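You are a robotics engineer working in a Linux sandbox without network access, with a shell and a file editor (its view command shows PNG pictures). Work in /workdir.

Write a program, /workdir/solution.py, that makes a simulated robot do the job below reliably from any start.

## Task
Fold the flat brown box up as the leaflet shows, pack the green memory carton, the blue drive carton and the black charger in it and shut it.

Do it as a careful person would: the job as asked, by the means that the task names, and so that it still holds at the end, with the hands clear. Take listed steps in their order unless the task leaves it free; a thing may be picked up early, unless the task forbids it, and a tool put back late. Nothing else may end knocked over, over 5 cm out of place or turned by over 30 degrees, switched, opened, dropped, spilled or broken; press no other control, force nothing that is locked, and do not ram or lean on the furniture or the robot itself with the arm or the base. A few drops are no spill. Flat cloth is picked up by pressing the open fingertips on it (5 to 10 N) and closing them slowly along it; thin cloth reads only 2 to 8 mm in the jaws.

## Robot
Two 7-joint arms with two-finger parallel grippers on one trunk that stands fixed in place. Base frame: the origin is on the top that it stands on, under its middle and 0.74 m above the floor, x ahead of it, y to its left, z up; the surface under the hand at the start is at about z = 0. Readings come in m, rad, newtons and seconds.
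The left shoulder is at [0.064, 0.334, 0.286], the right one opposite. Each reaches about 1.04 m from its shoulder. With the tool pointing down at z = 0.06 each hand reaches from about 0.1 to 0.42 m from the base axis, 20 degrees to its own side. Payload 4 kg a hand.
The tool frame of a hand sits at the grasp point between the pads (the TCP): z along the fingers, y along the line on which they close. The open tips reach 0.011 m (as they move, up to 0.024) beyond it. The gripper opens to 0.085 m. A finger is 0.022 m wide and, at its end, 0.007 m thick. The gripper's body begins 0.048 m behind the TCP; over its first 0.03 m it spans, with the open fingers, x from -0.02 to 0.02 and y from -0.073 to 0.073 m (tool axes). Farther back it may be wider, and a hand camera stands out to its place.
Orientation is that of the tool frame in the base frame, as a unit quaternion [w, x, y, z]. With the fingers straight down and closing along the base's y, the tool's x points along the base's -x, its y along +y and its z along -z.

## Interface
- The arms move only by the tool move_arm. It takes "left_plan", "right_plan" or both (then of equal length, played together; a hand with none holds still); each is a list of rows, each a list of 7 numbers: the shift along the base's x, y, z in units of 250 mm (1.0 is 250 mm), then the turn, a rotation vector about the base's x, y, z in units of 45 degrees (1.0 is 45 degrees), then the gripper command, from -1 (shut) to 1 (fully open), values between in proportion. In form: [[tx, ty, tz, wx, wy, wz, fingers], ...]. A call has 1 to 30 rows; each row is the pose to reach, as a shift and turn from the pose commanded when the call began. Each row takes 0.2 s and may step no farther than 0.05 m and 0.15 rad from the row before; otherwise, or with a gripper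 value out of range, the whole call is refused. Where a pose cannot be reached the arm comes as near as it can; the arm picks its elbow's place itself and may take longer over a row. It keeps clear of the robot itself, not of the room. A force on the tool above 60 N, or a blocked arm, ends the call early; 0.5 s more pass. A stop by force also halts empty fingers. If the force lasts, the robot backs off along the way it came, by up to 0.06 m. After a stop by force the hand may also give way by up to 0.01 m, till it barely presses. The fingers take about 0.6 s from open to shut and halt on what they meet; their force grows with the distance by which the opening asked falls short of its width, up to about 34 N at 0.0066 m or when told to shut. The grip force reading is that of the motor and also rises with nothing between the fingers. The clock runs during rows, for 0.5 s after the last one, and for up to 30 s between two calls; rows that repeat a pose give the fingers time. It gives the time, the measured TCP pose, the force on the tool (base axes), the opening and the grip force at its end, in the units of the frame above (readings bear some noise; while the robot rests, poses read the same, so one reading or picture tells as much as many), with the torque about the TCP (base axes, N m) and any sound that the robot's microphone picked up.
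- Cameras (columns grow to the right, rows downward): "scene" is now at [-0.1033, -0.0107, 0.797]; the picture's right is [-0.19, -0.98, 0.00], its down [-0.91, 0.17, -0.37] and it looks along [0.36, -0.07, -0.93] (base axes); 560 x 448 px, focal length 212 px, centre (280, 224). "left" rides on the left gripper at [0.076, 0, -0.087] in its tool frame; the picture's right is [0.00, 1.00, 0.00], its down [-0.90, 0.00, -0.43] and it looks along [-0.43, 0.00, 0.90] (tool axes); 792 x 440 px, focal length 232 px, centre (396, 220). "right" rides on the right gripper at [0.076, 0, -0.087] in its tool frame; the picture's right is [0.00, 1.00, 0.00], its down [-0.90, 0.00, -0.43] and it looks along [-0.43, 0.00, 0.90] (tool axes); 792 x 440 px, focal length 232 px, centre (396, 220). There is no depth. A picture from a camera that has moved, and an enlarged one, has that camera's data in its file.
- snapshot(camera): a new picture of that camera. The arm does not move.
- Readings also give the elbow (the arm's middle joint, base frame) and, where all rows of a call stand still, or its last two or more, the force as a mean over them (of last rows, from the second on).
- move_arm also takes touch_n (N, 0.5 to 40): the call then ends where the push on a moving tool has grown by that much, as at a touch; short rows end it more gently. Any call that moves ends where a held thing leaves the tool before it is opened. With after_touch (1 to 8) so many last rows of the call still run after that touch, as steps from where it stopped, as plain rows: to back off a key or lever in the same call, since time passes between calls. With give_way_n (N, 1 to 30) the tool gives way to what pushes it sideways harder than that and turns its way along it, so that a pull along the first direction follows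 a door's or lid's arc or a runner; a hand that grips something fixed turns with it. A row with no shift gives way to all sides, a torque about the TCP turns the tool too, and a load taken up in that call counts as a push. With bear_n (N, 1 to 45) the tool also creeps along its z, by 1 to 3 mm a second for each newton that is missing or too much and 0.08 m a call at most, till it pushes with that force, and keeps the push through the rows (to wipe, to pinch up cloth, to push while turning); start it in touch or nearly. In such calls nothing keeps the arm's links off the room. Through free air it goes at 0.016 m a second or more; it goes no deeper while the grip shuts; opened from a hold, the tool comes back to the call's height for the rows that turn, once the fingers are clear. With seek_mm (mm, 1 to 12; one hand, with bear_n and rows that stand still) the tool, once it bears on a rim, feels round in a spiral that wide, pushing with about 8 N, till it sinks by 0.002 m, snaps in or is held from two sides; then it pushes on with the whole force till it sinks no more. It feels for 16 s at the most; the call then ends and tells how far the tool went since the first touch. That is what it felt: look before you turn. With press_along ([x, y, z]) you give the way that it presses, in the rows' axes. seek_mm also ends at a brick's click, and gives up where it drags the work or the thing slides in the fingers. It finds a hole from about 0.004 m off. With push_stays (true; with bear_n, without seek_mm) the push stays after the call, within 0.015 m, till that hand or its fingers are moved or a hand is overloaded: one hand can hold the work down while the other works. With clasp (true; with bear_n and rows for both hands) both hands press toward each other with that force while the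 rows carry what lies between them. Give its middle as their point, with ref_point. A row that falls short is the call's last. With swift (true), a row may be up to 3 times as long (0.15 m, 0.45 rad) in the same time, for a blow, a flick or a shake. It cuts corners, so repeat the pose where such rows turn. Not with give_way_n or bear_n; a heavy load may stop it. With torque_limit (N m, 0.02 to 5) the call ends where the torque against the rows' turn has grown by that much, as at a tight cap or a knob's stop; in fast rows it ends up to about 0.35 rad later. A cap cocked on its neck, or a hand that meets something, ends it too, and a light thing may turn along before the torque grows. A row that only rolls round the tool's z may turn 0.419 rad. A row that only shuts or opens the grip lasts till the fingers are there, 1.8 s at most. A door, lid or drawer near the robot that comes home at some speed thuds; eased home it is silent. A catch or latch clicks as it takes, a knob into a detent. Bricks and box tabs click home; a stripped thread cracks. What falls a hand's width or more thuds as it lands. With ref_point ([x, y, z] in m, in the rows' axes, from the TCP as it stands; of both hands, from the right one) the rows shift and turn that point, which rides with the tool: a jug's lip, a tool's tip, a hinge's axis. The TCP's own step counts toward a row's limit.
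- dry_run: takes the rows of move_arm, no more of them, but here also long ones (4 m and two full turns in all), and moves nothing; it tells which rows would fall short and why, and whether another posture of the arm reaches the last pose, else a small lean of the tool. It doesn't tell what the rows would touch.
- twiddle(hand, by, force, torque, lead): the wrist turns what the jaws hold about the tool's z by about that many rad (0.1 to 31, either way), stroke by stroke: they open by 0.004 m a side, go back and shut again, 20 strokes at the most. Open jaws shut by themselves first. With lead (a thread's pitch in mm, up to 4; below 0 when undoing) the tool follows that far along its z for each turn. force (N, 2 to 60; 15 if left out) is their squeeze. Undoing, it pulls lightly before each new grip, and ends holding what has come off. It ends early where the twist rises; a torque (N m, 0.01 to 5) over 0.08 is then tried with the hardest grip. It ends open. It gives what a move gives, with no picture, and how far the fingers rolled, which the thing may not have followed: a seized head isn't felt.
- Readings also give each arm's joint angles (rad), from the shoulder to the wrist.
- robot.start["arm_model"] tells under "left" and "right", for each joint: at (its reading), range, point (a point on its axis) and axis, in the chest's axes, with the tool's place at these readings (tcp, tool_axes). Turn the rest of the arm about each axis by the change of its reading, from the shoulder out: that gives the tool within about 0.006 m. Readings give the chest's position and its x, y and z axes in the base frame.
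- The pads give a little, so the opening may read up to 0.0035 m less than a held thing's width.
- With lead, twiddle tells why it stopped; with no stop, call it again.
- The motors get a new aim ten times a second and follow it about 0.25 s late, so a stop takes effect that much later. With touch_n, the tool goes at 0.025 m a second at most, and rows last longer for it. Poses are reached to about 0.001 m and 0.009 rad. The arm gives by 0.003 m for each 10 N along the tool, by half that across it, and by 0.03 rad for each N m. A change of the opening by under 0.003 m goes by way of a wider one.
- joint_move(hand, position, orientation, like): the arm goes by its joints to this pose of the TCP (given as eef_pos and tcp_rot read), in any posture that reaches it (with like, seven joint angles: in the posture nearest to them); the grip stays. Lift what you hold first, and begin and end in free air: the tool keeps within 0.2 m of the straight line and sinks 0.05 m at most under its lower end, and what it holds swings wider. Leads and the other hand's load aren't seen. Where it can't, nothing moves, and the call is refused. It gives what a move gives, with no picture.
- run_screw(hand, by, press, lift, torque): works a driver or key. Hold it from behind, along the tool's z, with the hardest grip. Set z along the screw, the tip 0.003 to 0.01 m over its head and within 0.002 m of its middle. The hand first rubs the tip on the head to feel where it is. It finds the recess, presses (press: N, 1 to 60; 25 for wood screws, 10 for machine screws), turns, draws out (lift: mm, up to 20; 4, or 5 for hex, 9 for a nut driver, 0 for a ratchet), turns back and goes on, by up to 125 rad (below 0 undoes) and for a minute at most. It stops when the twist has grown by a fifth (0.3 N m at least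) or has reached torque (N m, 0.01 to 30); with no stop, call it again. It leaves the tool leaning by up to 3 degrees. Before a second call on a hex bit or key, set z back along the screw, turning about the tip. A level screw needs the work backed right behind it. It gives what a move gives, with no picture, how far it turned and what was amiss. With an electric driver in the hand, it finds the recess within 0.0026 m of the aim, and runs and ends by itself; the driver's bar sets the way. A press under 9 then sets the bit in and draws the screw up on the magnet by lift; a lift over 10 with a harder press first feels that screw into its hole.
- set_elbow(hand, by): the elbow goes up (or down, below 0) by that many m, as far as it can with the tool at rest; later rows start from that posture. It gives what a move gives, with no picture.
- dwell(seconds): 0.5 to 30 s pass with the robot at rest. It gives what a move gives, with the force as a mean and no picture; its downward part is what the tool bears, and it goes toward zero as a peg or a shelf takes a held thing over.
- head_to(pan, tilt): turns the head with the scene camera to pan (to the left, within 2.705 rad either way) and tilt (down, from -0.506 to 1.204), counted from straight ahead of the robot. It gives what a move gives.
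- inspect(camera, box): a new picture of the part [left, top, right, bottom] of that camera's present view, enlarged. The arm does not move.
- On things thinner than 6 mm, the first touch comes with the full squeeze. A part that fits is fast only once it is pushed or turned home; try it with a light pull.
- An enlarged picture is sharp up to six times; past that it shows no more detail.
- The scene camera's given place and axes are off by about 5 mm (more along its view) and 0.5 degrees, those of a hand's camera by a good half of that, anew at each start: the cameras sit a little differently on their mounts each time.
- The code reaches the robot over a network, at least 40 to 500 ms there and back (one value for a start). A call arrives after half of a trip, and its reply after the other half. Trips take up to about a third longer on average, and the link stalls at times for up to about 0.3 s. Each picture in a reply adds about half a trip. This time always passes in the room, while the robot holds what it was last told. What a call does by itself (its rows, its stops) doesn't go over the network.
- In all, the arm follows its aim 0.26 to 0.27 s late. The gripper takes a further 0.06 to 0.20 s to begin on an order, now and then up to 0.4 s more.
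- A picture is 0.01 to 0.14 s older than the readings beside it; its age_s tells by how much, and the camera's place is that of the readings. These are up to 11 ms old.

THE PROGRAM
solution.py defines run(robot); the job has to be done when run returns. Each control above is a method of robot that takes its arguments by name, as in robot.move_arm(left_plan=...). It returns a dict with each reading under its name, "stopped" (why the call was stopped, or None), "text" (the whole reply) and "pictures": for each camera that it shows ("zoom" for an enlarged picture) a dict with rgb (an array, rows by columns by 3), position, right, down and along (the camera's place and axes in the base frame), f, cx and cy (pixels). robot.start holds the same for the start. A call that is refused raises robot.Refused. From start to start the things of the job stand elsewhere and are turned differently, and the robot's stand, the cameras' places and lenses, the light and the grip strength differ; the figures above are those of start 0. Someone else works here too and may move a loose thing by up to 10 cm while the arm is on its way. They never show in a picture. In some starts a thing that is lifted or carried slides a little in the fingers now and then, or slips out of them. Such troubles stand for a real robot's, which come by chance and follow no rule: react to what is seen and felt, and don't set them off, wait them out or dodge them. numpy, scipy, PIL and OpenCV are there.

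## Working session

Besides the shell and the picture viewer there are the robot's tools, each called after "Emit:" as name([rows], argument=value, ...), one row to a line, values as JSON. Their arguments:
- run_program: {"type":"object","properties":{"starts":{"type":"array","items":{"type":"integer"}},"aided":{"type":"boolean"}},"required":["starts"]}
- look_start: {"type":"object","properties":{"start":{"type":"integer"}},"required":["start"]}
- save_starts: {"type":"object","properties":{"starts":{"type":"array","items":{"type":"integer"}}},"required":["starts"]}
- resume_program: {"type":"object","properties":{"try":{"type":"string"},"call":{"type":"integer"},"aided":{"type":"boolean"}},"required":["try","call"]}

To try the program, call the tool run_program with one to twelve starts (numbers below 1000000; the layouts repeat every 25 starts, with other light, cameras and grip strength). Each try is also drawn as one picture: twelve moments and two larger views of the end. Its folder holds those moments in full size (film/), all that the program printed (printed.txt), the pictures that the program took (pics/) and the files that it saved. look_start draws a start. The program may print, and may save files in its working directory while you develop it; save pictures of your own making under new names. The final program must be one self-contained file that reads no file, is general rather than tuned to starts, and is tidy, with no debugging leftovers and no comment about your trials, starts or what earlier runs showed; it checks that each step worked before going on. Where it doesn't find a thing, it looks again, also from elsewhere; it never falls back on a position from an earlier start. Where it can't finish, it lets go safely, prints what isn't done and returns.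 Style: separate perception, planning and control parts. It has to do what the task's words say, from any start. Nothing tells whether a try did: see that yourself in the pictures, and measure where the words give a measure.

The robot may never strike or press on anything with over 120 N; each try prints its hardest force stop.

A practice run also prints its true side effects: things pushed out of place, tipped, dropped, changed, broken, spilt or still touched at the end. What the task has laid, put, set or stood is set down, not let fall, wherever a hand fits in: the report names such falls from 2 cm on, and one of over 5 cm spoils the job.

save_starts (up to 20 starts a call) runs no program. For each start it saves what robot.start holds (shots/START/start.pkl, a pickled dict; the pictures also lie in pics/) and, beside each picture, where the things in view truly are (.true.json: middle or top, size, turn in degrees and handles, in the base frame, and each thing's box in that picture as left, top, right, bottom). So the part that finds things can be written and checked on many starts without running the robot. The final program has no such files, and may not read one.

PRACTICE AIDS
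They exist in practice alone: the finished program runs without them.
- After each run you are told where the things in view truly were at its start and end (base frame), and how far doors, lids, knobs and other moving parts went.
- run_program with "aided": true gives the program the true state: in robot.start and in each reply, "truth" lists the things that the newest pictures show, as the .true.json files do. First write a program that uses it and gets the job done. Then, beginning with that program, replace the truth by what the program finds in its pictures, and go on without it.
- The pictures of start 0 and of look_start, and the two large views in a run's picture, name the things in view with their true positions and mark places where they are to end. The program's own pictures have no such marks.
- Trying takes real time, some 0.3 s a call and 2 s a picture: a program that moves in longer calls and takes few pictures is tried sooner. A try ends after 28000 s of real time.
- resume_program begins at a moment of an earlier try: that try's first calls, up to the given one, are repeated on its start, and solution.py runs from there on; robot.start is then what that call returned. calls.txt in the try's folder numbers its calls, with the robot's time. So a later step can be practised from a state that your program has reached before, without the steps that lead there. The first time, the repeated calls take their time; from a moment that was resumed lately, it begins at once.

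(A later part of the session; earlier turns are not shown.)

View /tmp/m0.png

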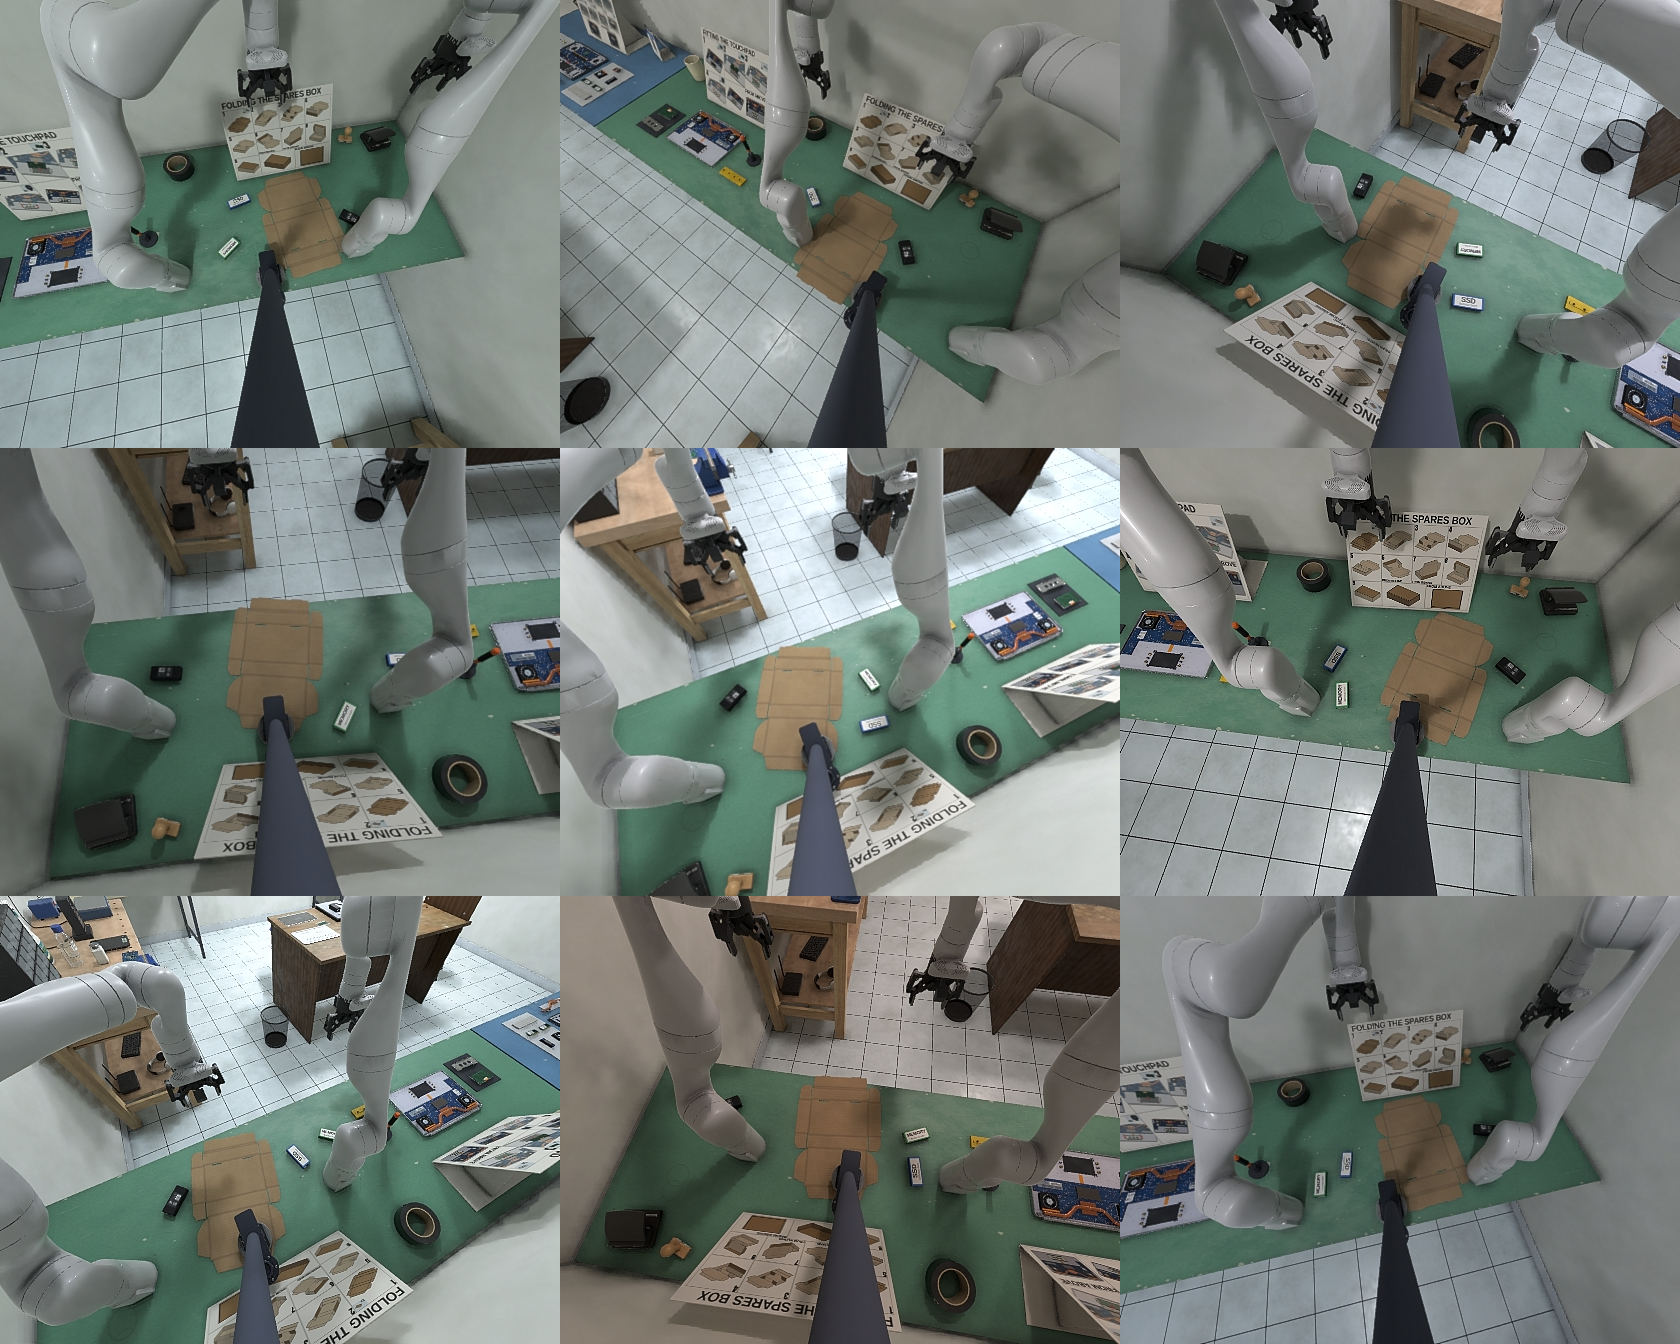

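View /tmp/m1.png

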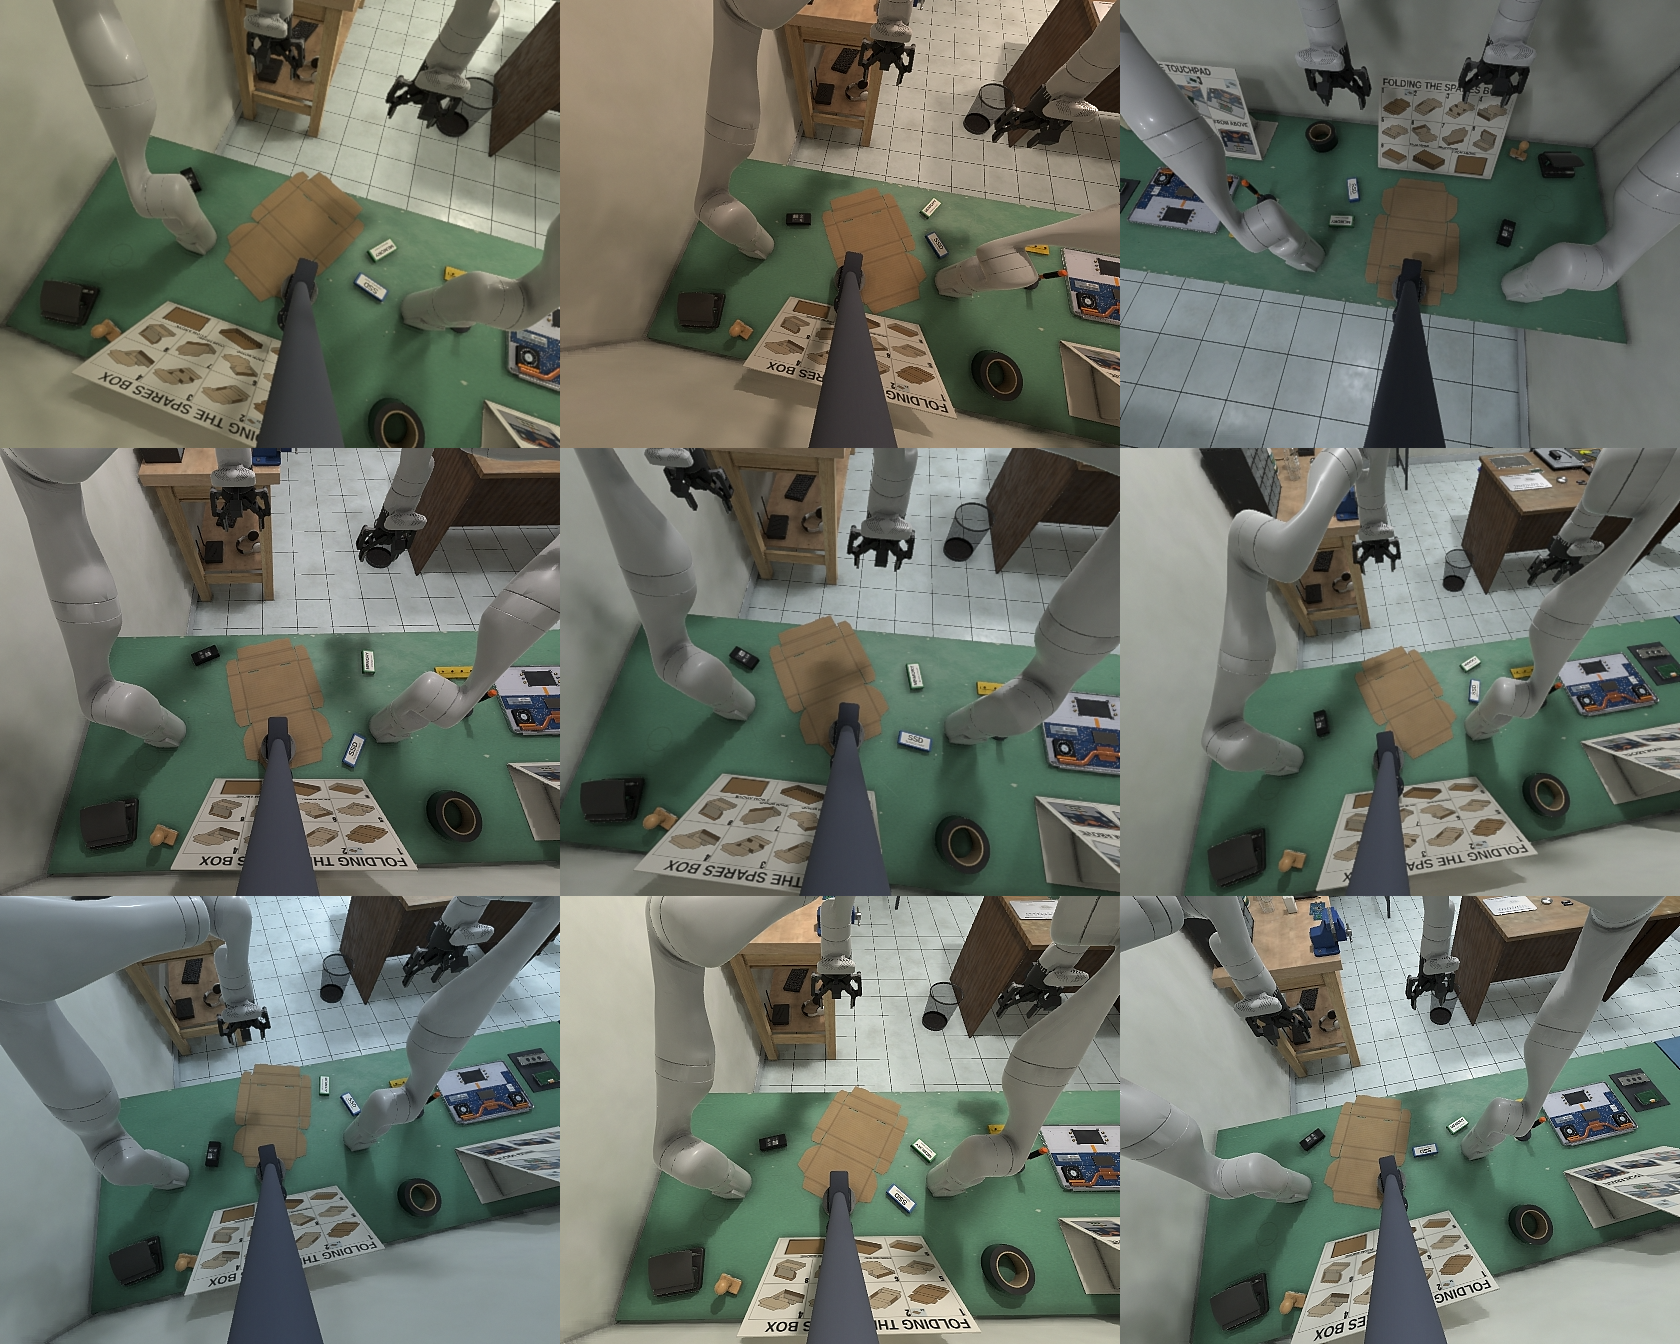

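```bash
cd /workdir; cat > solution.py <<'E'
import numpy as np, os, sys
from scipy.spatial.transform import Rotation as Rot
def run(robot):
    print(os.getcwd(), os.listdir('.'), sys.argv)
    print(dir(robot))
    r=robot.start
    def goto(hand,p,R,g=1):
        nonlocal r
        p0=np.array(r[hand+'_eef_pos']); q=r[hand+'_tcp_rot']; R0=Rot.from_quat(q[1:]+q[:1])
        dp=np.array(p)-p0; rv=(R*R0.inv()).as_rotvec()
        n=int(max(np.linalg.norm(dp)/0.045,np.linalg.norm(rv)/0.14))+1
        rows=[list(dp*k/n/0.25)+list(rv*k/n/(np.pi/4))+[g] for k in range(1,n+1)]
        r=robot.move_arm(**{hand+'_plan':rows})
        print(r['text'], r.keys(), list(r['pictures']))
    D=Rot.from_quat([0,1,0,0])
    goto('left',[0.30,-0.134,0.30],D)
    goto('left',[0.33,-0.134,0.22],Rot.from_rotvec([0,-0.6,0])*D)
    s=robot.snapshot(camera='left')
    print(s['text'])
    for b in [[200,0,400,150],[396,0,596,150],[200,130,400,280],[396,130,596,280]]:
        s=robot.inspect(camera='left',box=b)
        print(s['text'], s['pictures']['zoom']['rgb'].shape)
E
```

```text
(no output)
```

Emit:
run_program(starts=[0], aided=true)

```text
start 0: the program ran to its end; ended at 5 s after 7 calls; force stops 0; side effects: none; picture: runs/004_start0/film.png
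truly, at the start (base frame, m): flat brown box middle [0.151, -0.158, 0.002], turned -84.0 degrees; green memory carton middle [0.135, 0.138, 0.009], turned 39.0 degrees; flat brown box inside top [0.153, -0.158, 0.003], turned -84.0 degrees; blue drive carton middle [0.324, 0.077, 0.009], turned -166.0 degrees; black charger middle [0.165, -0.354, 0.012], turned -40.0 degrees; hole punch lever middle [0.52, -0.592, 0.058], turned to -0.0 degrees (shut 0.0, open 16.0); leaflet middle [0.533, -0.134, 0.133], turned -87.0 degrees; hole punch middle [0.53, -0.59, 0.019], turned -82.0 degrees; rubber stamp middle [0.56, -0.45, 0.039], turned -110.0 degrees; flat brown box lid flap middle [0.402, -0.131, 0.002], turned to 0.0 degrees (shut 90.0, open 0.0); flat brown box lid middle [0.323, -0.139, 0.002], turned to -0.0 degrees (shut 90.0, open 0.0); flat brown box left lid wing middle [0.314, -0.026, 0.002], turned to 0.0 degrees (shut 90.0, open 0.0); flat brown box right lid wing middle [0.338, -0.252, 0.002], turned to 0.0 degrees (shut 90.0, open 0.0); flat brown box back wall middle [0.24, -0.148, 0.002], turned to -0.0 degrees (shut 90.0, open 0.0); flat brown box left back ear middle [0.226, -0.025, 0.002], turned to 0.0 degrees (shut 90.0, open 0.0); flat brown box right back ear middle [0.253, -0.272, 0.002], turned to 0.0 degrees (shut 90.0, open 0.0)
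truly, at the end (base frame, m): flat brown box middle [0.151, -0.158, 0.002], turned -84.0 degrees; green memory carton middle [0.135, 0.138, 0.009], turned 39.0 degrees; flat brown box inside top [0.153, -0.158, 0.003], turned -84.0 degrees; blue drive carton middle [0.324, 0.077, 0.009], turned -166.0 degrees; black charger middle [0.165, -0.354, 0.012], turned -40.0 degrees; flat brown box lid middle [0.323, -0.139, 0.002], turned to -0.0 degrees (shut 90.0, open 0.0); flat brown box lid flap middle [0.402, -0.131, 0.002], turned to 0.0 degrees (shut 90.0, open 0.0); flat brown box back wall middle [0.24, -0.148, 0.002], turned to -0.0 degrees (shut 90.0, open 0.0); leaflet middle [0.533, -0.134, 0.133], turned -87.0 degrees; flat brown box left lid wing middle [0.314, -0.026, 0.002], turned to 0.0 degrees (shut 90.0, open 0.0); flat brown box right lid wing middle [0.338, -0.252, 0.002], turned to 0.0 degrees (shut 90.0, open 0.0); flat brown box left back ear middle [0.226, -0.025, 0.002], turned to 0.0 degrees (shut 90.0, open 0.0); hole punch lever middle [0.52, -0.592, 0.058], turned to -0.0 degrees (shut 0.0, open 16.0); flat brown box right back ear middle [0.253, -0.272, 0.002], turned to 0.0 degrees (shut 90.0, open 0.0); flat brown box left side middle [0.138, -0.035, 0.002], turned to 0.0 degrees (shut 90.0, open 0.0); flat brown box right side middle [0.164, -0.282, 0.002], turned to 0.0 degrees (shut 90.0, open 0.0)
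truly, parts that move: hole punch lever turns from 0 (shut) to 16 (open) degrees: -0 at the start, -0 to -0 on the way, -0 at the end; flat brown box lid flap turns from 90 (shut) to 0 (open) degrees: 0 at the start, 0 to 0 on the way, 0 at the end; flat brown box lid turns from 90 (shut) to 0 (open) degrees: -0 at the start, -0 to -0 on the way, -0 at the end; flat brown box left lid wing turns from 90 (shut) to 0 (open) degrees: 0 at the start, 0 to 0 on the way, 0 at the end; flat brown box right lid wing turns from 90 (shut) to 0 (open) degrees: 0 at the start, 0 to 0 on the way, 0 at the end; flat brown box back wall turns from 90 (shut) to 0 (open) degrees: -0 at the start, -0 to -0 on the way, -0 at the end; flat brown box left back ear turns from 90 (shut) to 0 (open) degrees: 0 at the start, 0 to 0 on the way, 0 at the end; flat brown box right back ear turns from 90 (shut) to 0 (open) degrees: 0 at the start, 0 to 0 on the way, 0 at the end
eef_pos: [0.4515, -0.5989, 0.3155]
right_tcp_rot: [0.0, 0.0, 1.0, 0.0]
right_ft_force: [-0.4, 0.2, -0.2]
right_wrist_torque: [0.01, 0.01, -0.04]
right_finger_gap: 0.0852
right_finger_force: 0.0
right_joint angles: [-0.269, 0.422, 0.531, 1.339, -0.211, 1.436, -2.353]
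right_elbow: [0.2287, -0.3827, 0.6655]
left joints allow a turn about the tool's z of: [1.222, -5.76]
chest position: [-0.0001, -0.0, 0.2858]
chest axes: [[1.0, 0.0, 0.0], [0.0, 1.0, 0.0], [0.0, 0.0, 1.0]]
head pan, tilt: [-0.187, 1.194] dict_keys(['stopped', 'text', 'time_s', 'left_eef_pos', 'left_tcp_rot', 'left_ft_force', 'left_wrist_torque', 'left_finger_gap', 'left_finger_force', 'left_joint angles', 'left_elbow', 'right_eef_pos', 'right_tcp_rot', 'right_ft_force', 'right_wrist_torque', 'right_finger_gap', 'right_finger_force', 'right_joint angles', 'right_elbow', "left joints allow a turn about the tool's z of", 'chest position', 'chest axes', 'head pan, tilt', 'truth', 'pictures']) []
time_s: 3.2
left_eef_pos: [0.3302, -0.134, 0.219]
left_tcp_rot: [0.292, 0.002, 0.956, 0.0]
left_ft_force: [0.0, 0.7, 0.4]
left_wrist_torque: [0.0, 0.01, -0.01]
left_finger_gap: 0.0852
left_finger_force: 0.0
left_joint angles: [1.524, 0.531, 0.244, 1.635, 0.581, 0.916, 1.48]
left_elbow: [0.078, 0.1178, 0.6493]
right_eef_pos: [0.4516, -0.5989, 0.3155]
right_tcp_rot: [0.0, 0.0, 1.0, 0.0]
right_ft_force: [-0.5, -0.1, -0.5]
right_wrist_torque: [0.0, -0.01, 0.04]
right_finger_gap: 0.0852
right_finger_force: 0.1
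right_joint angles: [-0.269, 0.422, 0.531, 1.339, -0.211, 1.436, -2.353]
right_elbow: [0.2287, -0.3827, 0.6655]
left joints allow a turn about the tool's z of: [1.745, -3.316]
chest position: [-0.0001, -0.0, 0.2858]
chest axes: [[1.0, 0.0, 0.0], [0.0, 1.0, 0.0], [0.0, 0.0, 1.0]]
head pan, tilt: [-0.187, 1.194] dict_keys(['stopped', 'text', 'time_s', 'left_eef_pos', 'left_tcp_rot', 'left_ft_force', 'left_wrist_torque', 'left_finger_gap', 'left_finger_force', 'left_joint angles', 'left_elbow', 'right_eef_pos', 'right_tcp_rot', 'right_ft_force', 'right_wrist_torque', 'right_finger_gap', 'right_finger_force', 'right_joint angles', 'right_elbow', "left joints allow a turn about the tool's z of", 'chest position', 'chest axes', 'head pan, tilt', 'truth', 'pictures']) []
taken
2.93 times; it has an f, cx and cy of its own (440, 792, 3)
2.93 times; it has an f, cx and cy of its own (440, 792, 3)
2.93 times; it has an f, cx and cy of its own (440, 792, 3)
2.93 times; it has an f, cx and cy of its own (440, 792, 3)
```

```bash
cd /workdir; ls -R runs/004_start0; head -5 runs/004_start0/printed.txt; cat runs/004_start0/calls.txt
```

```text
runs/004_start0:
calls.txt
film
film.png
pics
printed.txt
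solution.py

runs/004_start0/film:
00_0s.png
01_0s.png
02_0s.png
03_0s.png
04_0s.png
05_0s.png
06_5s.png
07_5s.png
08_5s.png
09_5s.png
10_5s.png
11_5s.png

runs/004_start0/pics:
000_left.json
000_left.png
000_right.json
000_right.png
000_scene.json
000_scene.png
003_left.json
003_left.png
004_zoom.json
004_zoom.png
005_zoom.json
005_zoom.png
006_zoom.json
006_zoom.png
007_zoom.json
007_zoom.png
['Refused', '__class__', '__delattr__', '__dict__', '__dir__', '__doc__', '__eq__', '__firstlineno__', '__format__', '__ge__', '__getattr__', '__getattribute__', '__getstate__', '__gt__', '__hash__', '__init__', '__init_subclass__', '__le__', '__lt__', '__module__', '__ne__', '__new__', '__reduce__', '__reduce_ex__', '__repr__', '__setattr__', '__sizeof__', '__static_attributes__', '__str__', '__subclasshook__', '__weakref__', '_answer', '_n', 'start']
time_s: 1.5
left_eef_pos: [0.3005, -0.1339, 0.3008]
left_tcp_rot: [0.002, 0.0, 1.0, 0.0]
1 1.5 s move_arm
2 3.2 s move_arm
3 3.3 s snapshot
4 3.6 s inspect
5 3.9 s inspect
6 4.2 s inspect
7 4.4 s inspect
```

View /workdir/runs/004_start0/pics/003_left.png

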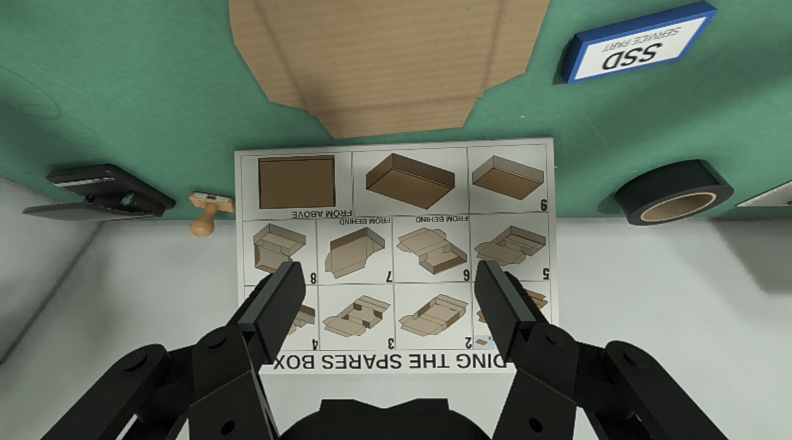

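View /workdir/runs/004_start0/film/11_5s.png

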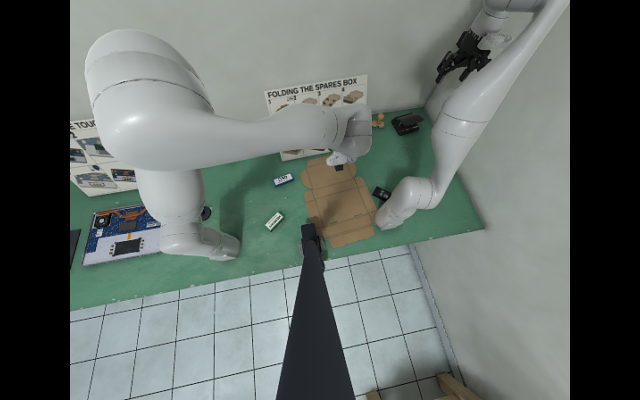

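```bash
cd /workdir; cat > solution.py <<'E'
import numpy as np, os, sys
from scipy.spatial.transform import Rotation as Rot
def run(robot):
    r=robot.start
    def goto(hand,p,R,g=1):
        nonlocal r
        p0=np.array(r[hand+'_eef_pos']); q=r[hand+'_tcp_rot']; R0=Rot.from_quat(q[1:]+q[:1])
        dp=np.array(p)-p0; rv=(R*R0.inv()).as_rotvec()
        n=int(max(np.linalg.norm(dp)/0.045,np.linalg.norm(rv)/0.14))+1
        rows=[list(dp*k/n/0.25)+list(rv*k/n/(np.pi/4))+[g] for k in range(1,n+1)]
        r=robot.move_arm(**{hand+'_plan':rows})
        print(r['stopped'],r[hand+'_eef_pos'],r[hand+'_tcp_rot'])
    D=Rot.from_quat([0,1,0,0])
    goto('left',[0.30,-0.134,0.33],D)
    goto('left',[0.38,-0.134,0.33],Rot.from_rotvec([0,-1.1,0])*D)
    s=robot.snapshot(camera='left')
    for b in [[220,30,400,130],[396,30,576,130],[220,110,400,210],[396,110,576,210],[220,180,400,280],[396,180,576,280]]:
        s=robot.inspect(camera='left',box=b)
    goto('left',[0.30,-0.134,0.30],D)
    goto('left',[0.27,-0.14,0.20],D)
    s=robot.snapshot(camera='left')
    print([t for t in s['truth'] if 'flat' in t['name']])
    goto('left',[0.17,-0.14,0.16],Rot.from_rotvec([0,0.4,0])*D)
    s=robot.snapshot(camera='left')
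    print([t for t in s['truth'] if 'flat' in t['name']])
    goto('left',[0.15,-0.12,0.12],D)
    s=robot.snapshot(camera='left')
    print([t for t in s['truth'] if 'flat' in t['name']])
E
```

```text
(no output)
```

Emit:
run_program(starts=[0], aided=true)

```text
start 0: the program ran to its end; ended at 13 s after 16 calls; force stops 0; side effects: none; picture: runs/005_start0/film.png
truly, at the start (base frame, m): flat brown box middle [0.151, -0.158, 0.002], turned -84.0 degrees; green memory carton middle [0.135, 0.138, 0.009], turned 39.0 degrees; flat brown box inside top [0.153, -0.158, 0.003], turned -84.0 degrees; blue drive carton middle [0.324, 0.077, 0.009], turned -166.0 degrees; black charger middle [0.165, -0.354, 0.012], turned -40.0 degrees; hole punch lever middle [0.52, -0.592, 0.058], turned to -0.0 degrees (shut 0.0, open 16.0); leaflet middle [0.533, -0.134, 0.133], turned -87.0 degrees; hole punch middle [0.53, -0.59, 0.019], turned -82.0 degrees; rubber stamp middle [0.56, -0.45, 0.039], turned -110.0 degrees; flat brown box lid flap middle [0.402, -0.131, 0.002], turned to 0.0 degrees (shut 90.0, open 0.0); flat brown box lid middle [0.323, -0.139, 0.002], turned to -0.0 degrees (shut 90.0, open 0.0); flat brown box left lid wing middle [0.314, -0.026, 0.002], turned to 0.0 degrees (shut 90.0, open 0.0); flat brown box right lid wing middle [0.338, -0.252, 0.002], turned to 0.0 degrees (shut 90.0, open 0.0); flat brown box back wall middle [0.24, -0.148, 0.002], turned to -0.0 degrees (shut 90.0, open 0.0); flat brown box left back ear middle [0.226, -0.025, 0.002], turned to 0.0 degrees (shut 90.0, open 0.0); flat brown box right back ear middle [0.253, -0.272, 0.002], turned to 0.0 degrees (shut 90.0, open 0.0)
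truly, at the end (base frame, m): flat brown box middle [0.151, -0.158, 0.002], turned -84.0 degrees; green memory carton middle [0.135, 0.138, 0.009], turned 39.0 degrees; flat brown box inside top [0.153, -0.158, 0.003], turned -84.0 degrees; blue drive carton middle [0.324, 0.077, 0.009], turned -166.0 degrees; black charger middle [0.165, -0.354, 0.012], turned -40.0 degrees; flat brown box left side middle [0.138, -0.035, 0.002], turned to 0.0 degrees (shut 90.0, open 0.0); flat brown box back wall middle [0.24, -0.148, 0.002], turned to -0.0 degrees (shut 90.0, open 0.0); flat brown box front wall middle [0.062, -0.168, 0.002], turned to -0.0 degrees (shut 90.0, open 0.0); flat brown box left back ear middle [0.226, -0.025, 0.002], turned to 0.0 degrees (shut 90.0, open 0.0); flat brown box wall top middle [0.037, -0.171, 0.002], turned to -0.0 degrees (shut 90.0, open 0.0); flat brown box left front ear middle [0.046, -0.045, 0.002], turned to -0.0 degrees (shut 90.0, open 0.0); flat brown box inner wall middle [0.011, -0.173, 0.002], turned to 0.0 degrees (shut 90.0, open 0.0); flat brown box right side middle [0.164, -0.282, 0.002], turned to 0.0 degrees (shut 90.0, open 0.0); flat brown box lid middle [0.323, -0.139, 0.002], turned to -0.0 degrees (shut 90.0, open 0.0); flat brown box right back ear middle [0.253, -0.272, 0.002], turned to 0.0 degrees (shut 90.0, open 0.0); flat brown box left lid wing middle [0.314, -0.026, 0.002], turned to 0.0 degrees (shut 90.0, open 0.0)
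truly, parts that move: hole punch lever turns from 0 (shut) to 16 (open) degrees: -0 at the start, -0 to -0 on the way, -0 at the end; flat brown box lid flap turns from 90 (shut) to 0 (open) degrees: 0 at the start, 0 to 0 on the way, 0 at the end; flat brown box lid turns from 90 (shut) to 0 (open) degrees: -0 at the start, -0 to -0 on the way, -0 at the end; flat brown box left lid wing turns from 90 (shut) to 0 (open) degrees: 0 at the start, 0 to 0 on the way, 0 at the end; flat brown box right lid wing turns from 90 (shut) to 0 (open) degrees: 0 at the start, 0 to 0 on the way, 0 at the end; flat brown box back wall turns from 90 (shut) to 0 (open) degrees: -0 at the start, -0 to -0 on the way, -0 at the end; flat brown box left back ear turns from 90 (shut) to 0 (open) degrees: 0 at the start, 0 to 0 on the way, 0 at the end; flat brown box right back ear turns from 90 (shut) to 0 (open) degrees: 0 at the start, 0 to 0 on the way, 0 at the end
'centre': [0.151, -0.158, 0.002], 'size': [0.203, 0.133, 0.003], 'yaw': -84.0, 'tilt': 0, 'foot_top_z': [0.0, 0.003]}, {'name': 'flat brown box inside', 'top': [0.153, -0.158, 0.003], 'size': [0.176, 0.096], 'yaw': -84.0}, {'name': 'flat brown box left side', 'centre': [0.138, -0.035, 0.002], 'moves': 'turns', 'axis': [0.99, 0.11, 0.0], 'pivot': [0.14, -0.057, 0.002], 'now': 0.0, 'shut_open': [90.0, 0.0]}, {'name': 'flat brown box back wall', 'centre': [0.24, -0.148, 0.002], 'moves': 'turns', 'axis': [0.11, -0.99, 0.0], 'pivot': [0.217, -0.151, 0.002], 'now': -0.0, 'shut_open': [90.0, 0.0]}, {'name': 'flat brown box front wall', 'centre': [0.062, -0.168, 0.002], 'moves': 'turns', 'axis': [-0.11, 0.99, 0.0], 'pivot': [0.085, -0.165, 0.002], 'now': -0.0, 'shut_open': [90.0, 0.0]}, {'name': 'flat brown box left back ear', 'centre':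 [0.226, -0.025, 0.002], 'handles': [[0.246, -0.032, 0.002]], 'moves': 'turns', 'axis': [0.11, -0.99, 0.0], 'pivot': [0.2, -0.027, 0.002], 'now': 0.0, 'shut_open': [90.0, 0.0]}, {'name': 'flat brown box wall top', 'centre': [0.037, -0.171, 0.002], 'moves': 'turns', 'axis': [-0.11, 0.99, 0.0], 'pivot': [0.04, -0.17, 0.002], 'now': -0.0, 'shut_open': [90.0, 0.0]}, {'name': 'flat brown box left front ear', 'centre': [0.046, -0.045, 0.002], 'handles': [[0.025, -0.056, 0.002]], 'moves': 'turns', 'axis': [-0.11, 0.99, 0.0], 'pivot': [0.075, -0.041, 0.002], 'now': -0.0, 'shut_open': [90.0, 0.0]}, {'name': 'flat brown box inner wall', 'centre': [0.011, -0.173, 0.002], 'handles': [[-0.003, -0.175, 0.002]], 'moves': 'turns', 'axis': [-0.11, 0.99, 0.0], 'pivot': [0.033, -0.171, 0.002], 'now': 0.0, 'shut_open': [90.0, 0.0]}, {'name': 'flat brown box right side', 'centre': [0.164, -0.282, 0.002], 'moves': 'turns', 'axis': [-0.99, -0.11, 0.0], 'pivot': [0.162, -0.259, 0.002], 'now': 0.0, 'shut_open': [90.0, 0.0]}, {'name': 'flat brown box lid', 'centre': [0.323, -0.139, 0.002], 'moves': 'turns', 'axis': [0.11, -0.99, 0.0], 'pivot': [0.262, -0.146, 0.002], 'now': -0.0, 'shut_open': [90.0, 0.0]}, {'name': 'flat brown box right back ear', 'centre': [0.253, -0.272, 0.002], 'handles': [[0.271, -0.265, 0.002]], 'moves': 'turns', 'axis': [0.11, -0.99, 0.0], 'pivot': [0.227, -0.275, 0.002], 'now': 0.0, 'shut_open': [90.0, 0.0]}, {'name': 'flat brown box left lid wing', 'centre': [0.314, -0.026, 0.002], 'handles': [[0.323, -0.013, 0.002]], 'moves': 'turns', 'axis': [0.99, 0.11, 0.0], 'pivot': [0.313, -0.043, 0.002], 'now': 0.0, 'shut_open': [90.0, 0.0]}]
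```

```bash
cd /workdir; ls runs/005_start0/pics/*.png; python3 -c "
from PIL import Image
import glob
fs=sorted(glob.glob('runs/005_start0/pics/*zoom.png'))
W=Image.new('RGB',(792*2,440*3))
for i,f in enumerate(fs): W.paste(Image.open(f),(792*(i%2),440*(i//2)))
W.rotate(180).save('/tmp/leaf.png')
fs=sorted(glob.glob('runs/005_start0/pics/0*left.png'))[1:]
W=Image.new('RGB',(792*2,440*2))
for i,f in enumerate(fs): W.paste(Image.open(f),(792*(i%2),440*(i//2)))
W.save('/tmp/v.png')
"
```

```text
runs/005_start0/pics/000_left.png
runs/005_start0/pics/000_right.png
runs/005_start0/pics/000_scene.png
runs/005_start0/pics/003_left.png
runs/005_start0/pics/004_zoom.png
runs/005_start0/pics/005_zoom.png
runs/005_start0/pics/006_zoom.png
runs/005_start0/pics/007_zoom.png
runs/005_start0/pics/008_zoom.png
runs/005_start0/pics/010_zoom.png
runs/005_start0/pics/013_left.png
runs/005_start0/pics/016_left.png
runs/005_start0/pics/018_left.png
```

View /tmp/leaf.png

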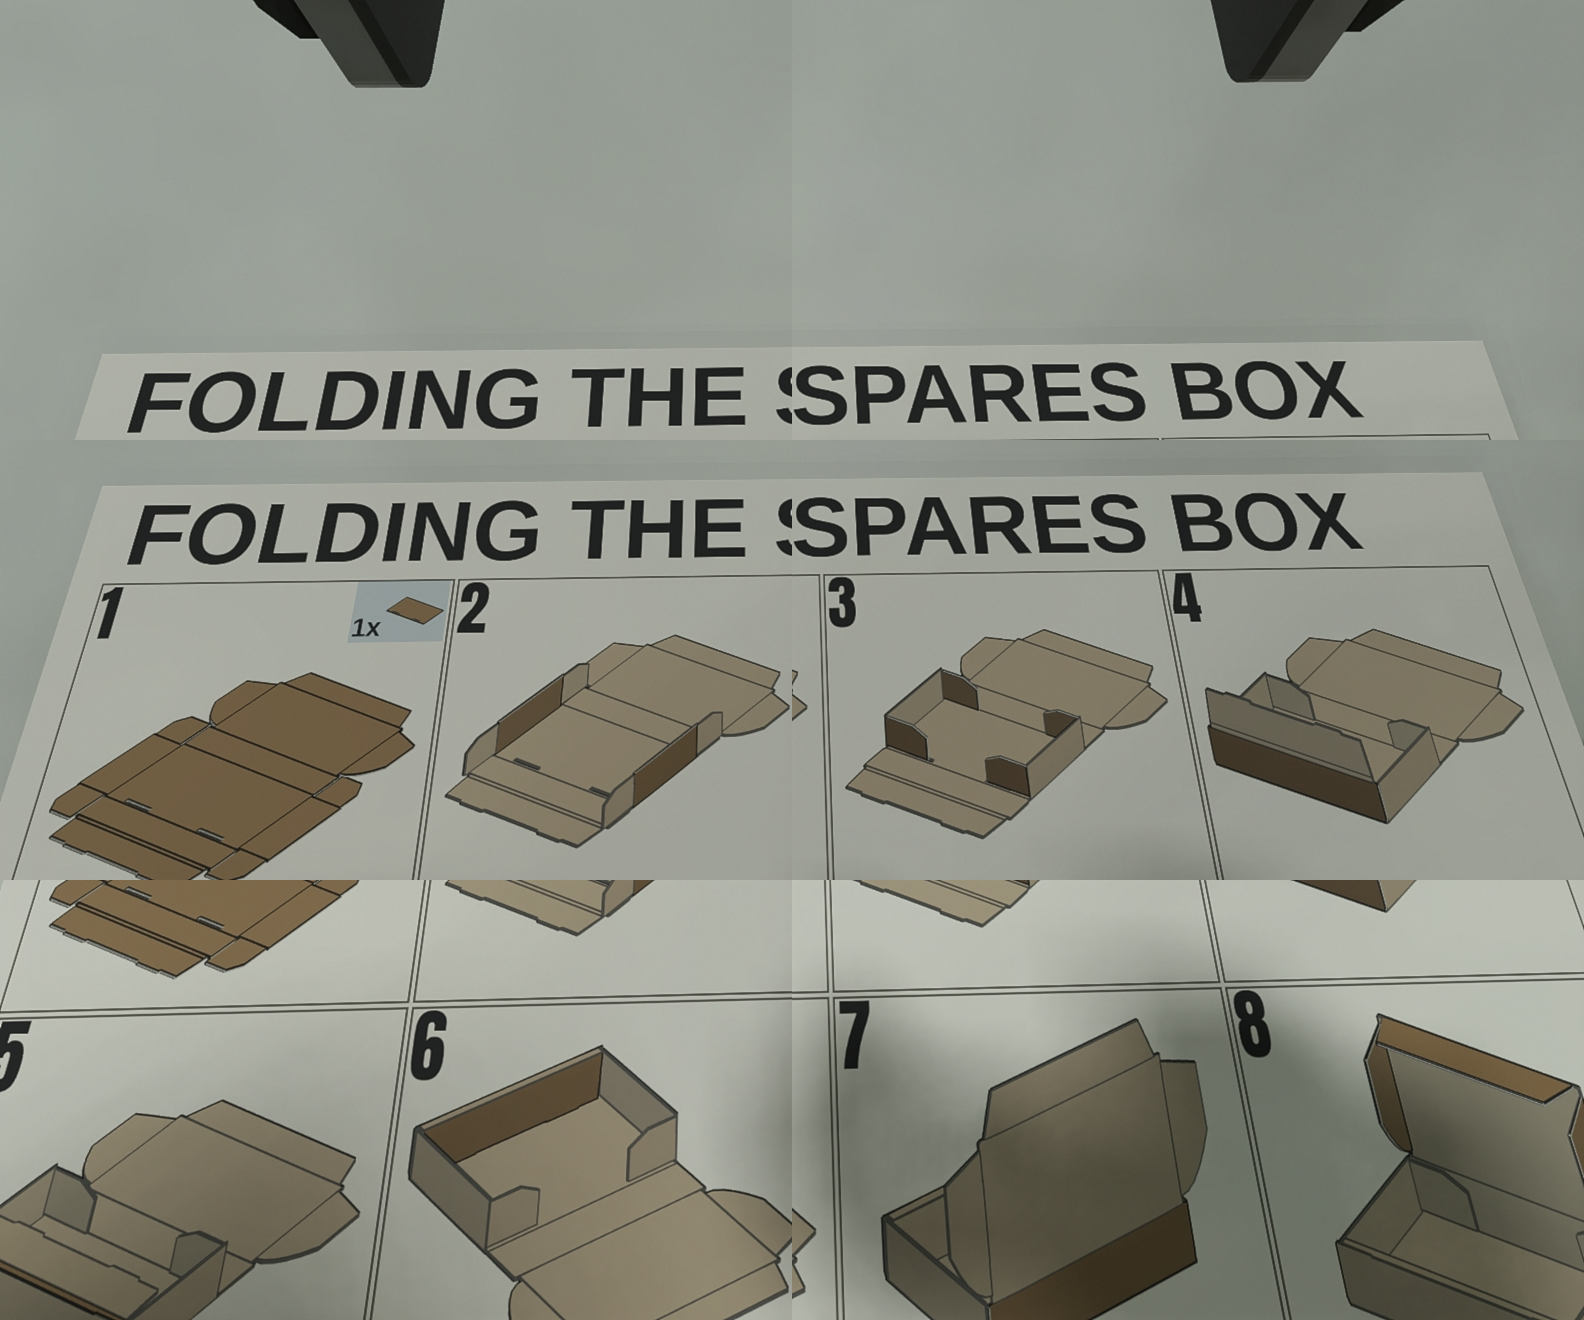

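View /tmp/v.png

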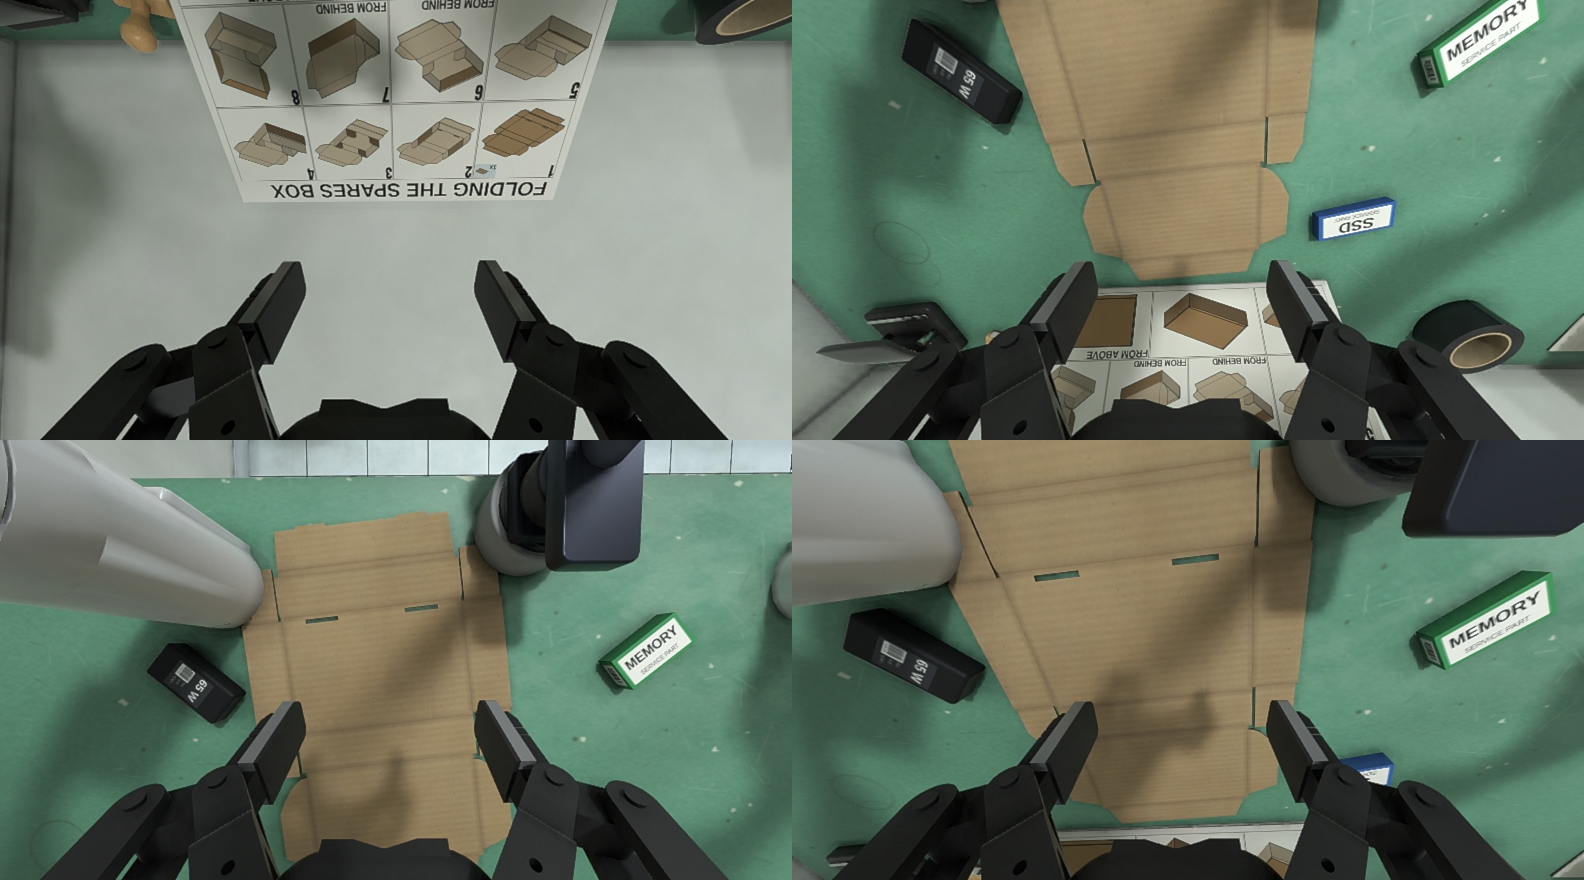

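```bash
mkdir -p /workdir/dev; cd /workdir; cat > dev/lib.py <<'E'
import numpy as np, json, pickle
from scipy.spatial.transform import Rotation as Rot, Slerp
from PIL import Image
DOWN=Rot.from_quat([0,1,0,0])
def rz(a): return Rot.from_rotvec([0,0,np.radians(a)])
def ry(a): return Rot.from_rotvec([0,np.radians(a),0])
def rx(a): return Rot.from_rotvec([np.radians(a),0,0])
np.set_printoptions(precision=4,suppress=True,linewidth=200)
class Rob:
    def __init__(s,robot):
        s.robot=robot; s.r=robot.start
        s.g={h:s.r[h+'_finger_gap']/0.0852*2-1 for h in('left','right')}
        s.g={h:(1 if v>0.97 else -1 if v<-0.9 else v) for h,v in s.g.items()}
        s.cmd={h:s.pose(h) for h in s.g}
    def pose(s,h):
        q=s.r[h+'_tcp_rot']; return np.array(s.r[h+'_eef_pos']),Rot.from_quat(q[1:]+q[:1])
    def F(s,h): return np.array(s.r[h+'_ft_force'])
    def sync(s,h): s.cmd[h]=s.pose(h)
    def rows(s,h,path):
        p0,R0=s.cmd[h]
        return [[float(x) for x in list((p-p0)/0.25)+list((R*R0.inv()).as_rotvec()/(np.pi/4))+[g]] for p,R,g in path]
    def play(s,paths,**kw):
        n=max(len(p) for p in paths.values())
        paths={h:list(p)+[p[-1]]*(n-len(p)) for h,p in paths.items()}
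        for i in range(0,n,30):
            part={h:p[i:i+30] for h,p in paths.items()}
            s.r=s.robot.move_arm(**{h+'_plan':s.rows(h,p) for h,p in part.items()},**kw)
            for h,p in part.items():
                s.cmd[h]=p[-1][:2]; s.g[h]=p[-1][2]
            if s.r['stopped'] or 'bear_n' in kw:
                for h in part: s.sync(h)
            if s.r['stopped']:
                print('STOP',s.r['stopped']); break
        return s.r
    def line(s,h,wps,step=0.045,turn=0.14):
        p0,R0=s.cmd[h]; g0=s.g[h]; out=[]
        for w in wps:
            p=np.array(w[0],float) if w[0] is not None else p0
            R=w[1] if len(w)>1 and w[1] is not None else R0
            g=w[2] if len(w)>2 and w[2] is not None else g0
            rv=(R*R0.inv()).as_rotvec()
            n=int(max(np.linalg.norm(p-p0)/step,np.linalg.norm(rv)/turn))+1
            out+=[(p0+(p-p0)*k/n,Rot.from_rotvec(rv*k/n)*R0,g) for k in range(1,n+1)]
            p0,R0,g0=p,R,g
        return out
    def go(s,h,p,R=None,g=None,step=0.045,turn=0.14,**kw):
        return s.play({h:s.line(h,[(p,R,g)],step,turn)},**kw)
    def via(s,h,wps,step=0.045,turn=0.14,**kw):
        return s.play({h:s.line(h,wps,step,turn)},**kw)
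    def snap(s,c,name=None):
        r=s.robot.snapshot(camera=c); p=r['pictures'][c]
        if 'truth' in r: s.r['truth']=r['truth']
        if name:
            Image.fromarray(p['rgb']).save(name+'.png'); pickle.dump(p,open(name+'.pkl','wb'))
        return p
    def truth(s): return {t['name'].replace('flat brown box ',''):t for t in s.r.get('truth',[])}
    def angles(s): return ' '.join('%s=%g'%(''.join(w[0] for w in n.split()) if ' ' in n else n,t['now']) for n,t in sorted(s.truth().items()) if 'now' in t and 'punch' not in n)
    def show(s,h,tag=''):
        p,R=s.pose(h); print(tag,h,p,'err',np.round((p-s.cmd[h][0])*1000,1),np.round(np.degrees((R*s.cmd[h][1].inv()).as_rotvec()),1),'F',s.F(h),'gap',s.r[h+'_finger_gap'],s.r[h+'_finger_force'])
E
cat > solution.py <<'E'
import sys; sys.path.insert(0,'/workdir/dev')
from lib import *
def run(robot):
    b=Rob(robot)
    b.go('right',[0.35,-0.3,0.30],DOWN)
    b.go('left',[0.28,0.04,0.22],ry(35)*DOWN); b.show('left'); b.snap('left','a')
    b.go('left',[0.30,0.04,0.25],ry(75)*DOWN); b.show('left'); b.snap('left','b')
    b.go('right',[0.1,-0.2,0.22],rz(-70)*ry(45)*DOWN); b.show('right'); b.snap('right','c')
    b.go('left',[0.25,0.04,0.16],ry(25)*DOWN); b.show('left'); b.snap('left','d')
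E
cat > dev/mont.py <<'E'
import sys
from PIL import Image
fs=sys.argv[3:]; nc=int(sys.argv[1]); sc=float(sys.argv[2])
ims=[Image.open(f).convert('RGB') for f in fs]
w=max(i.width for i in ims); h=max(i.height for i in ims)
W=Image.new('RGB',(w*nc,h*((len(ims)+nc-1)//nc)))
for i,im in enumerate(ims): W.paste(im,(w*(i%nc),h*(i//nc)))
W.resize((int(W.width*sc),int(W.height*sc)),Image.LANCZOS).save('/tmp/v.png')
E
```

```text
(no output)
```

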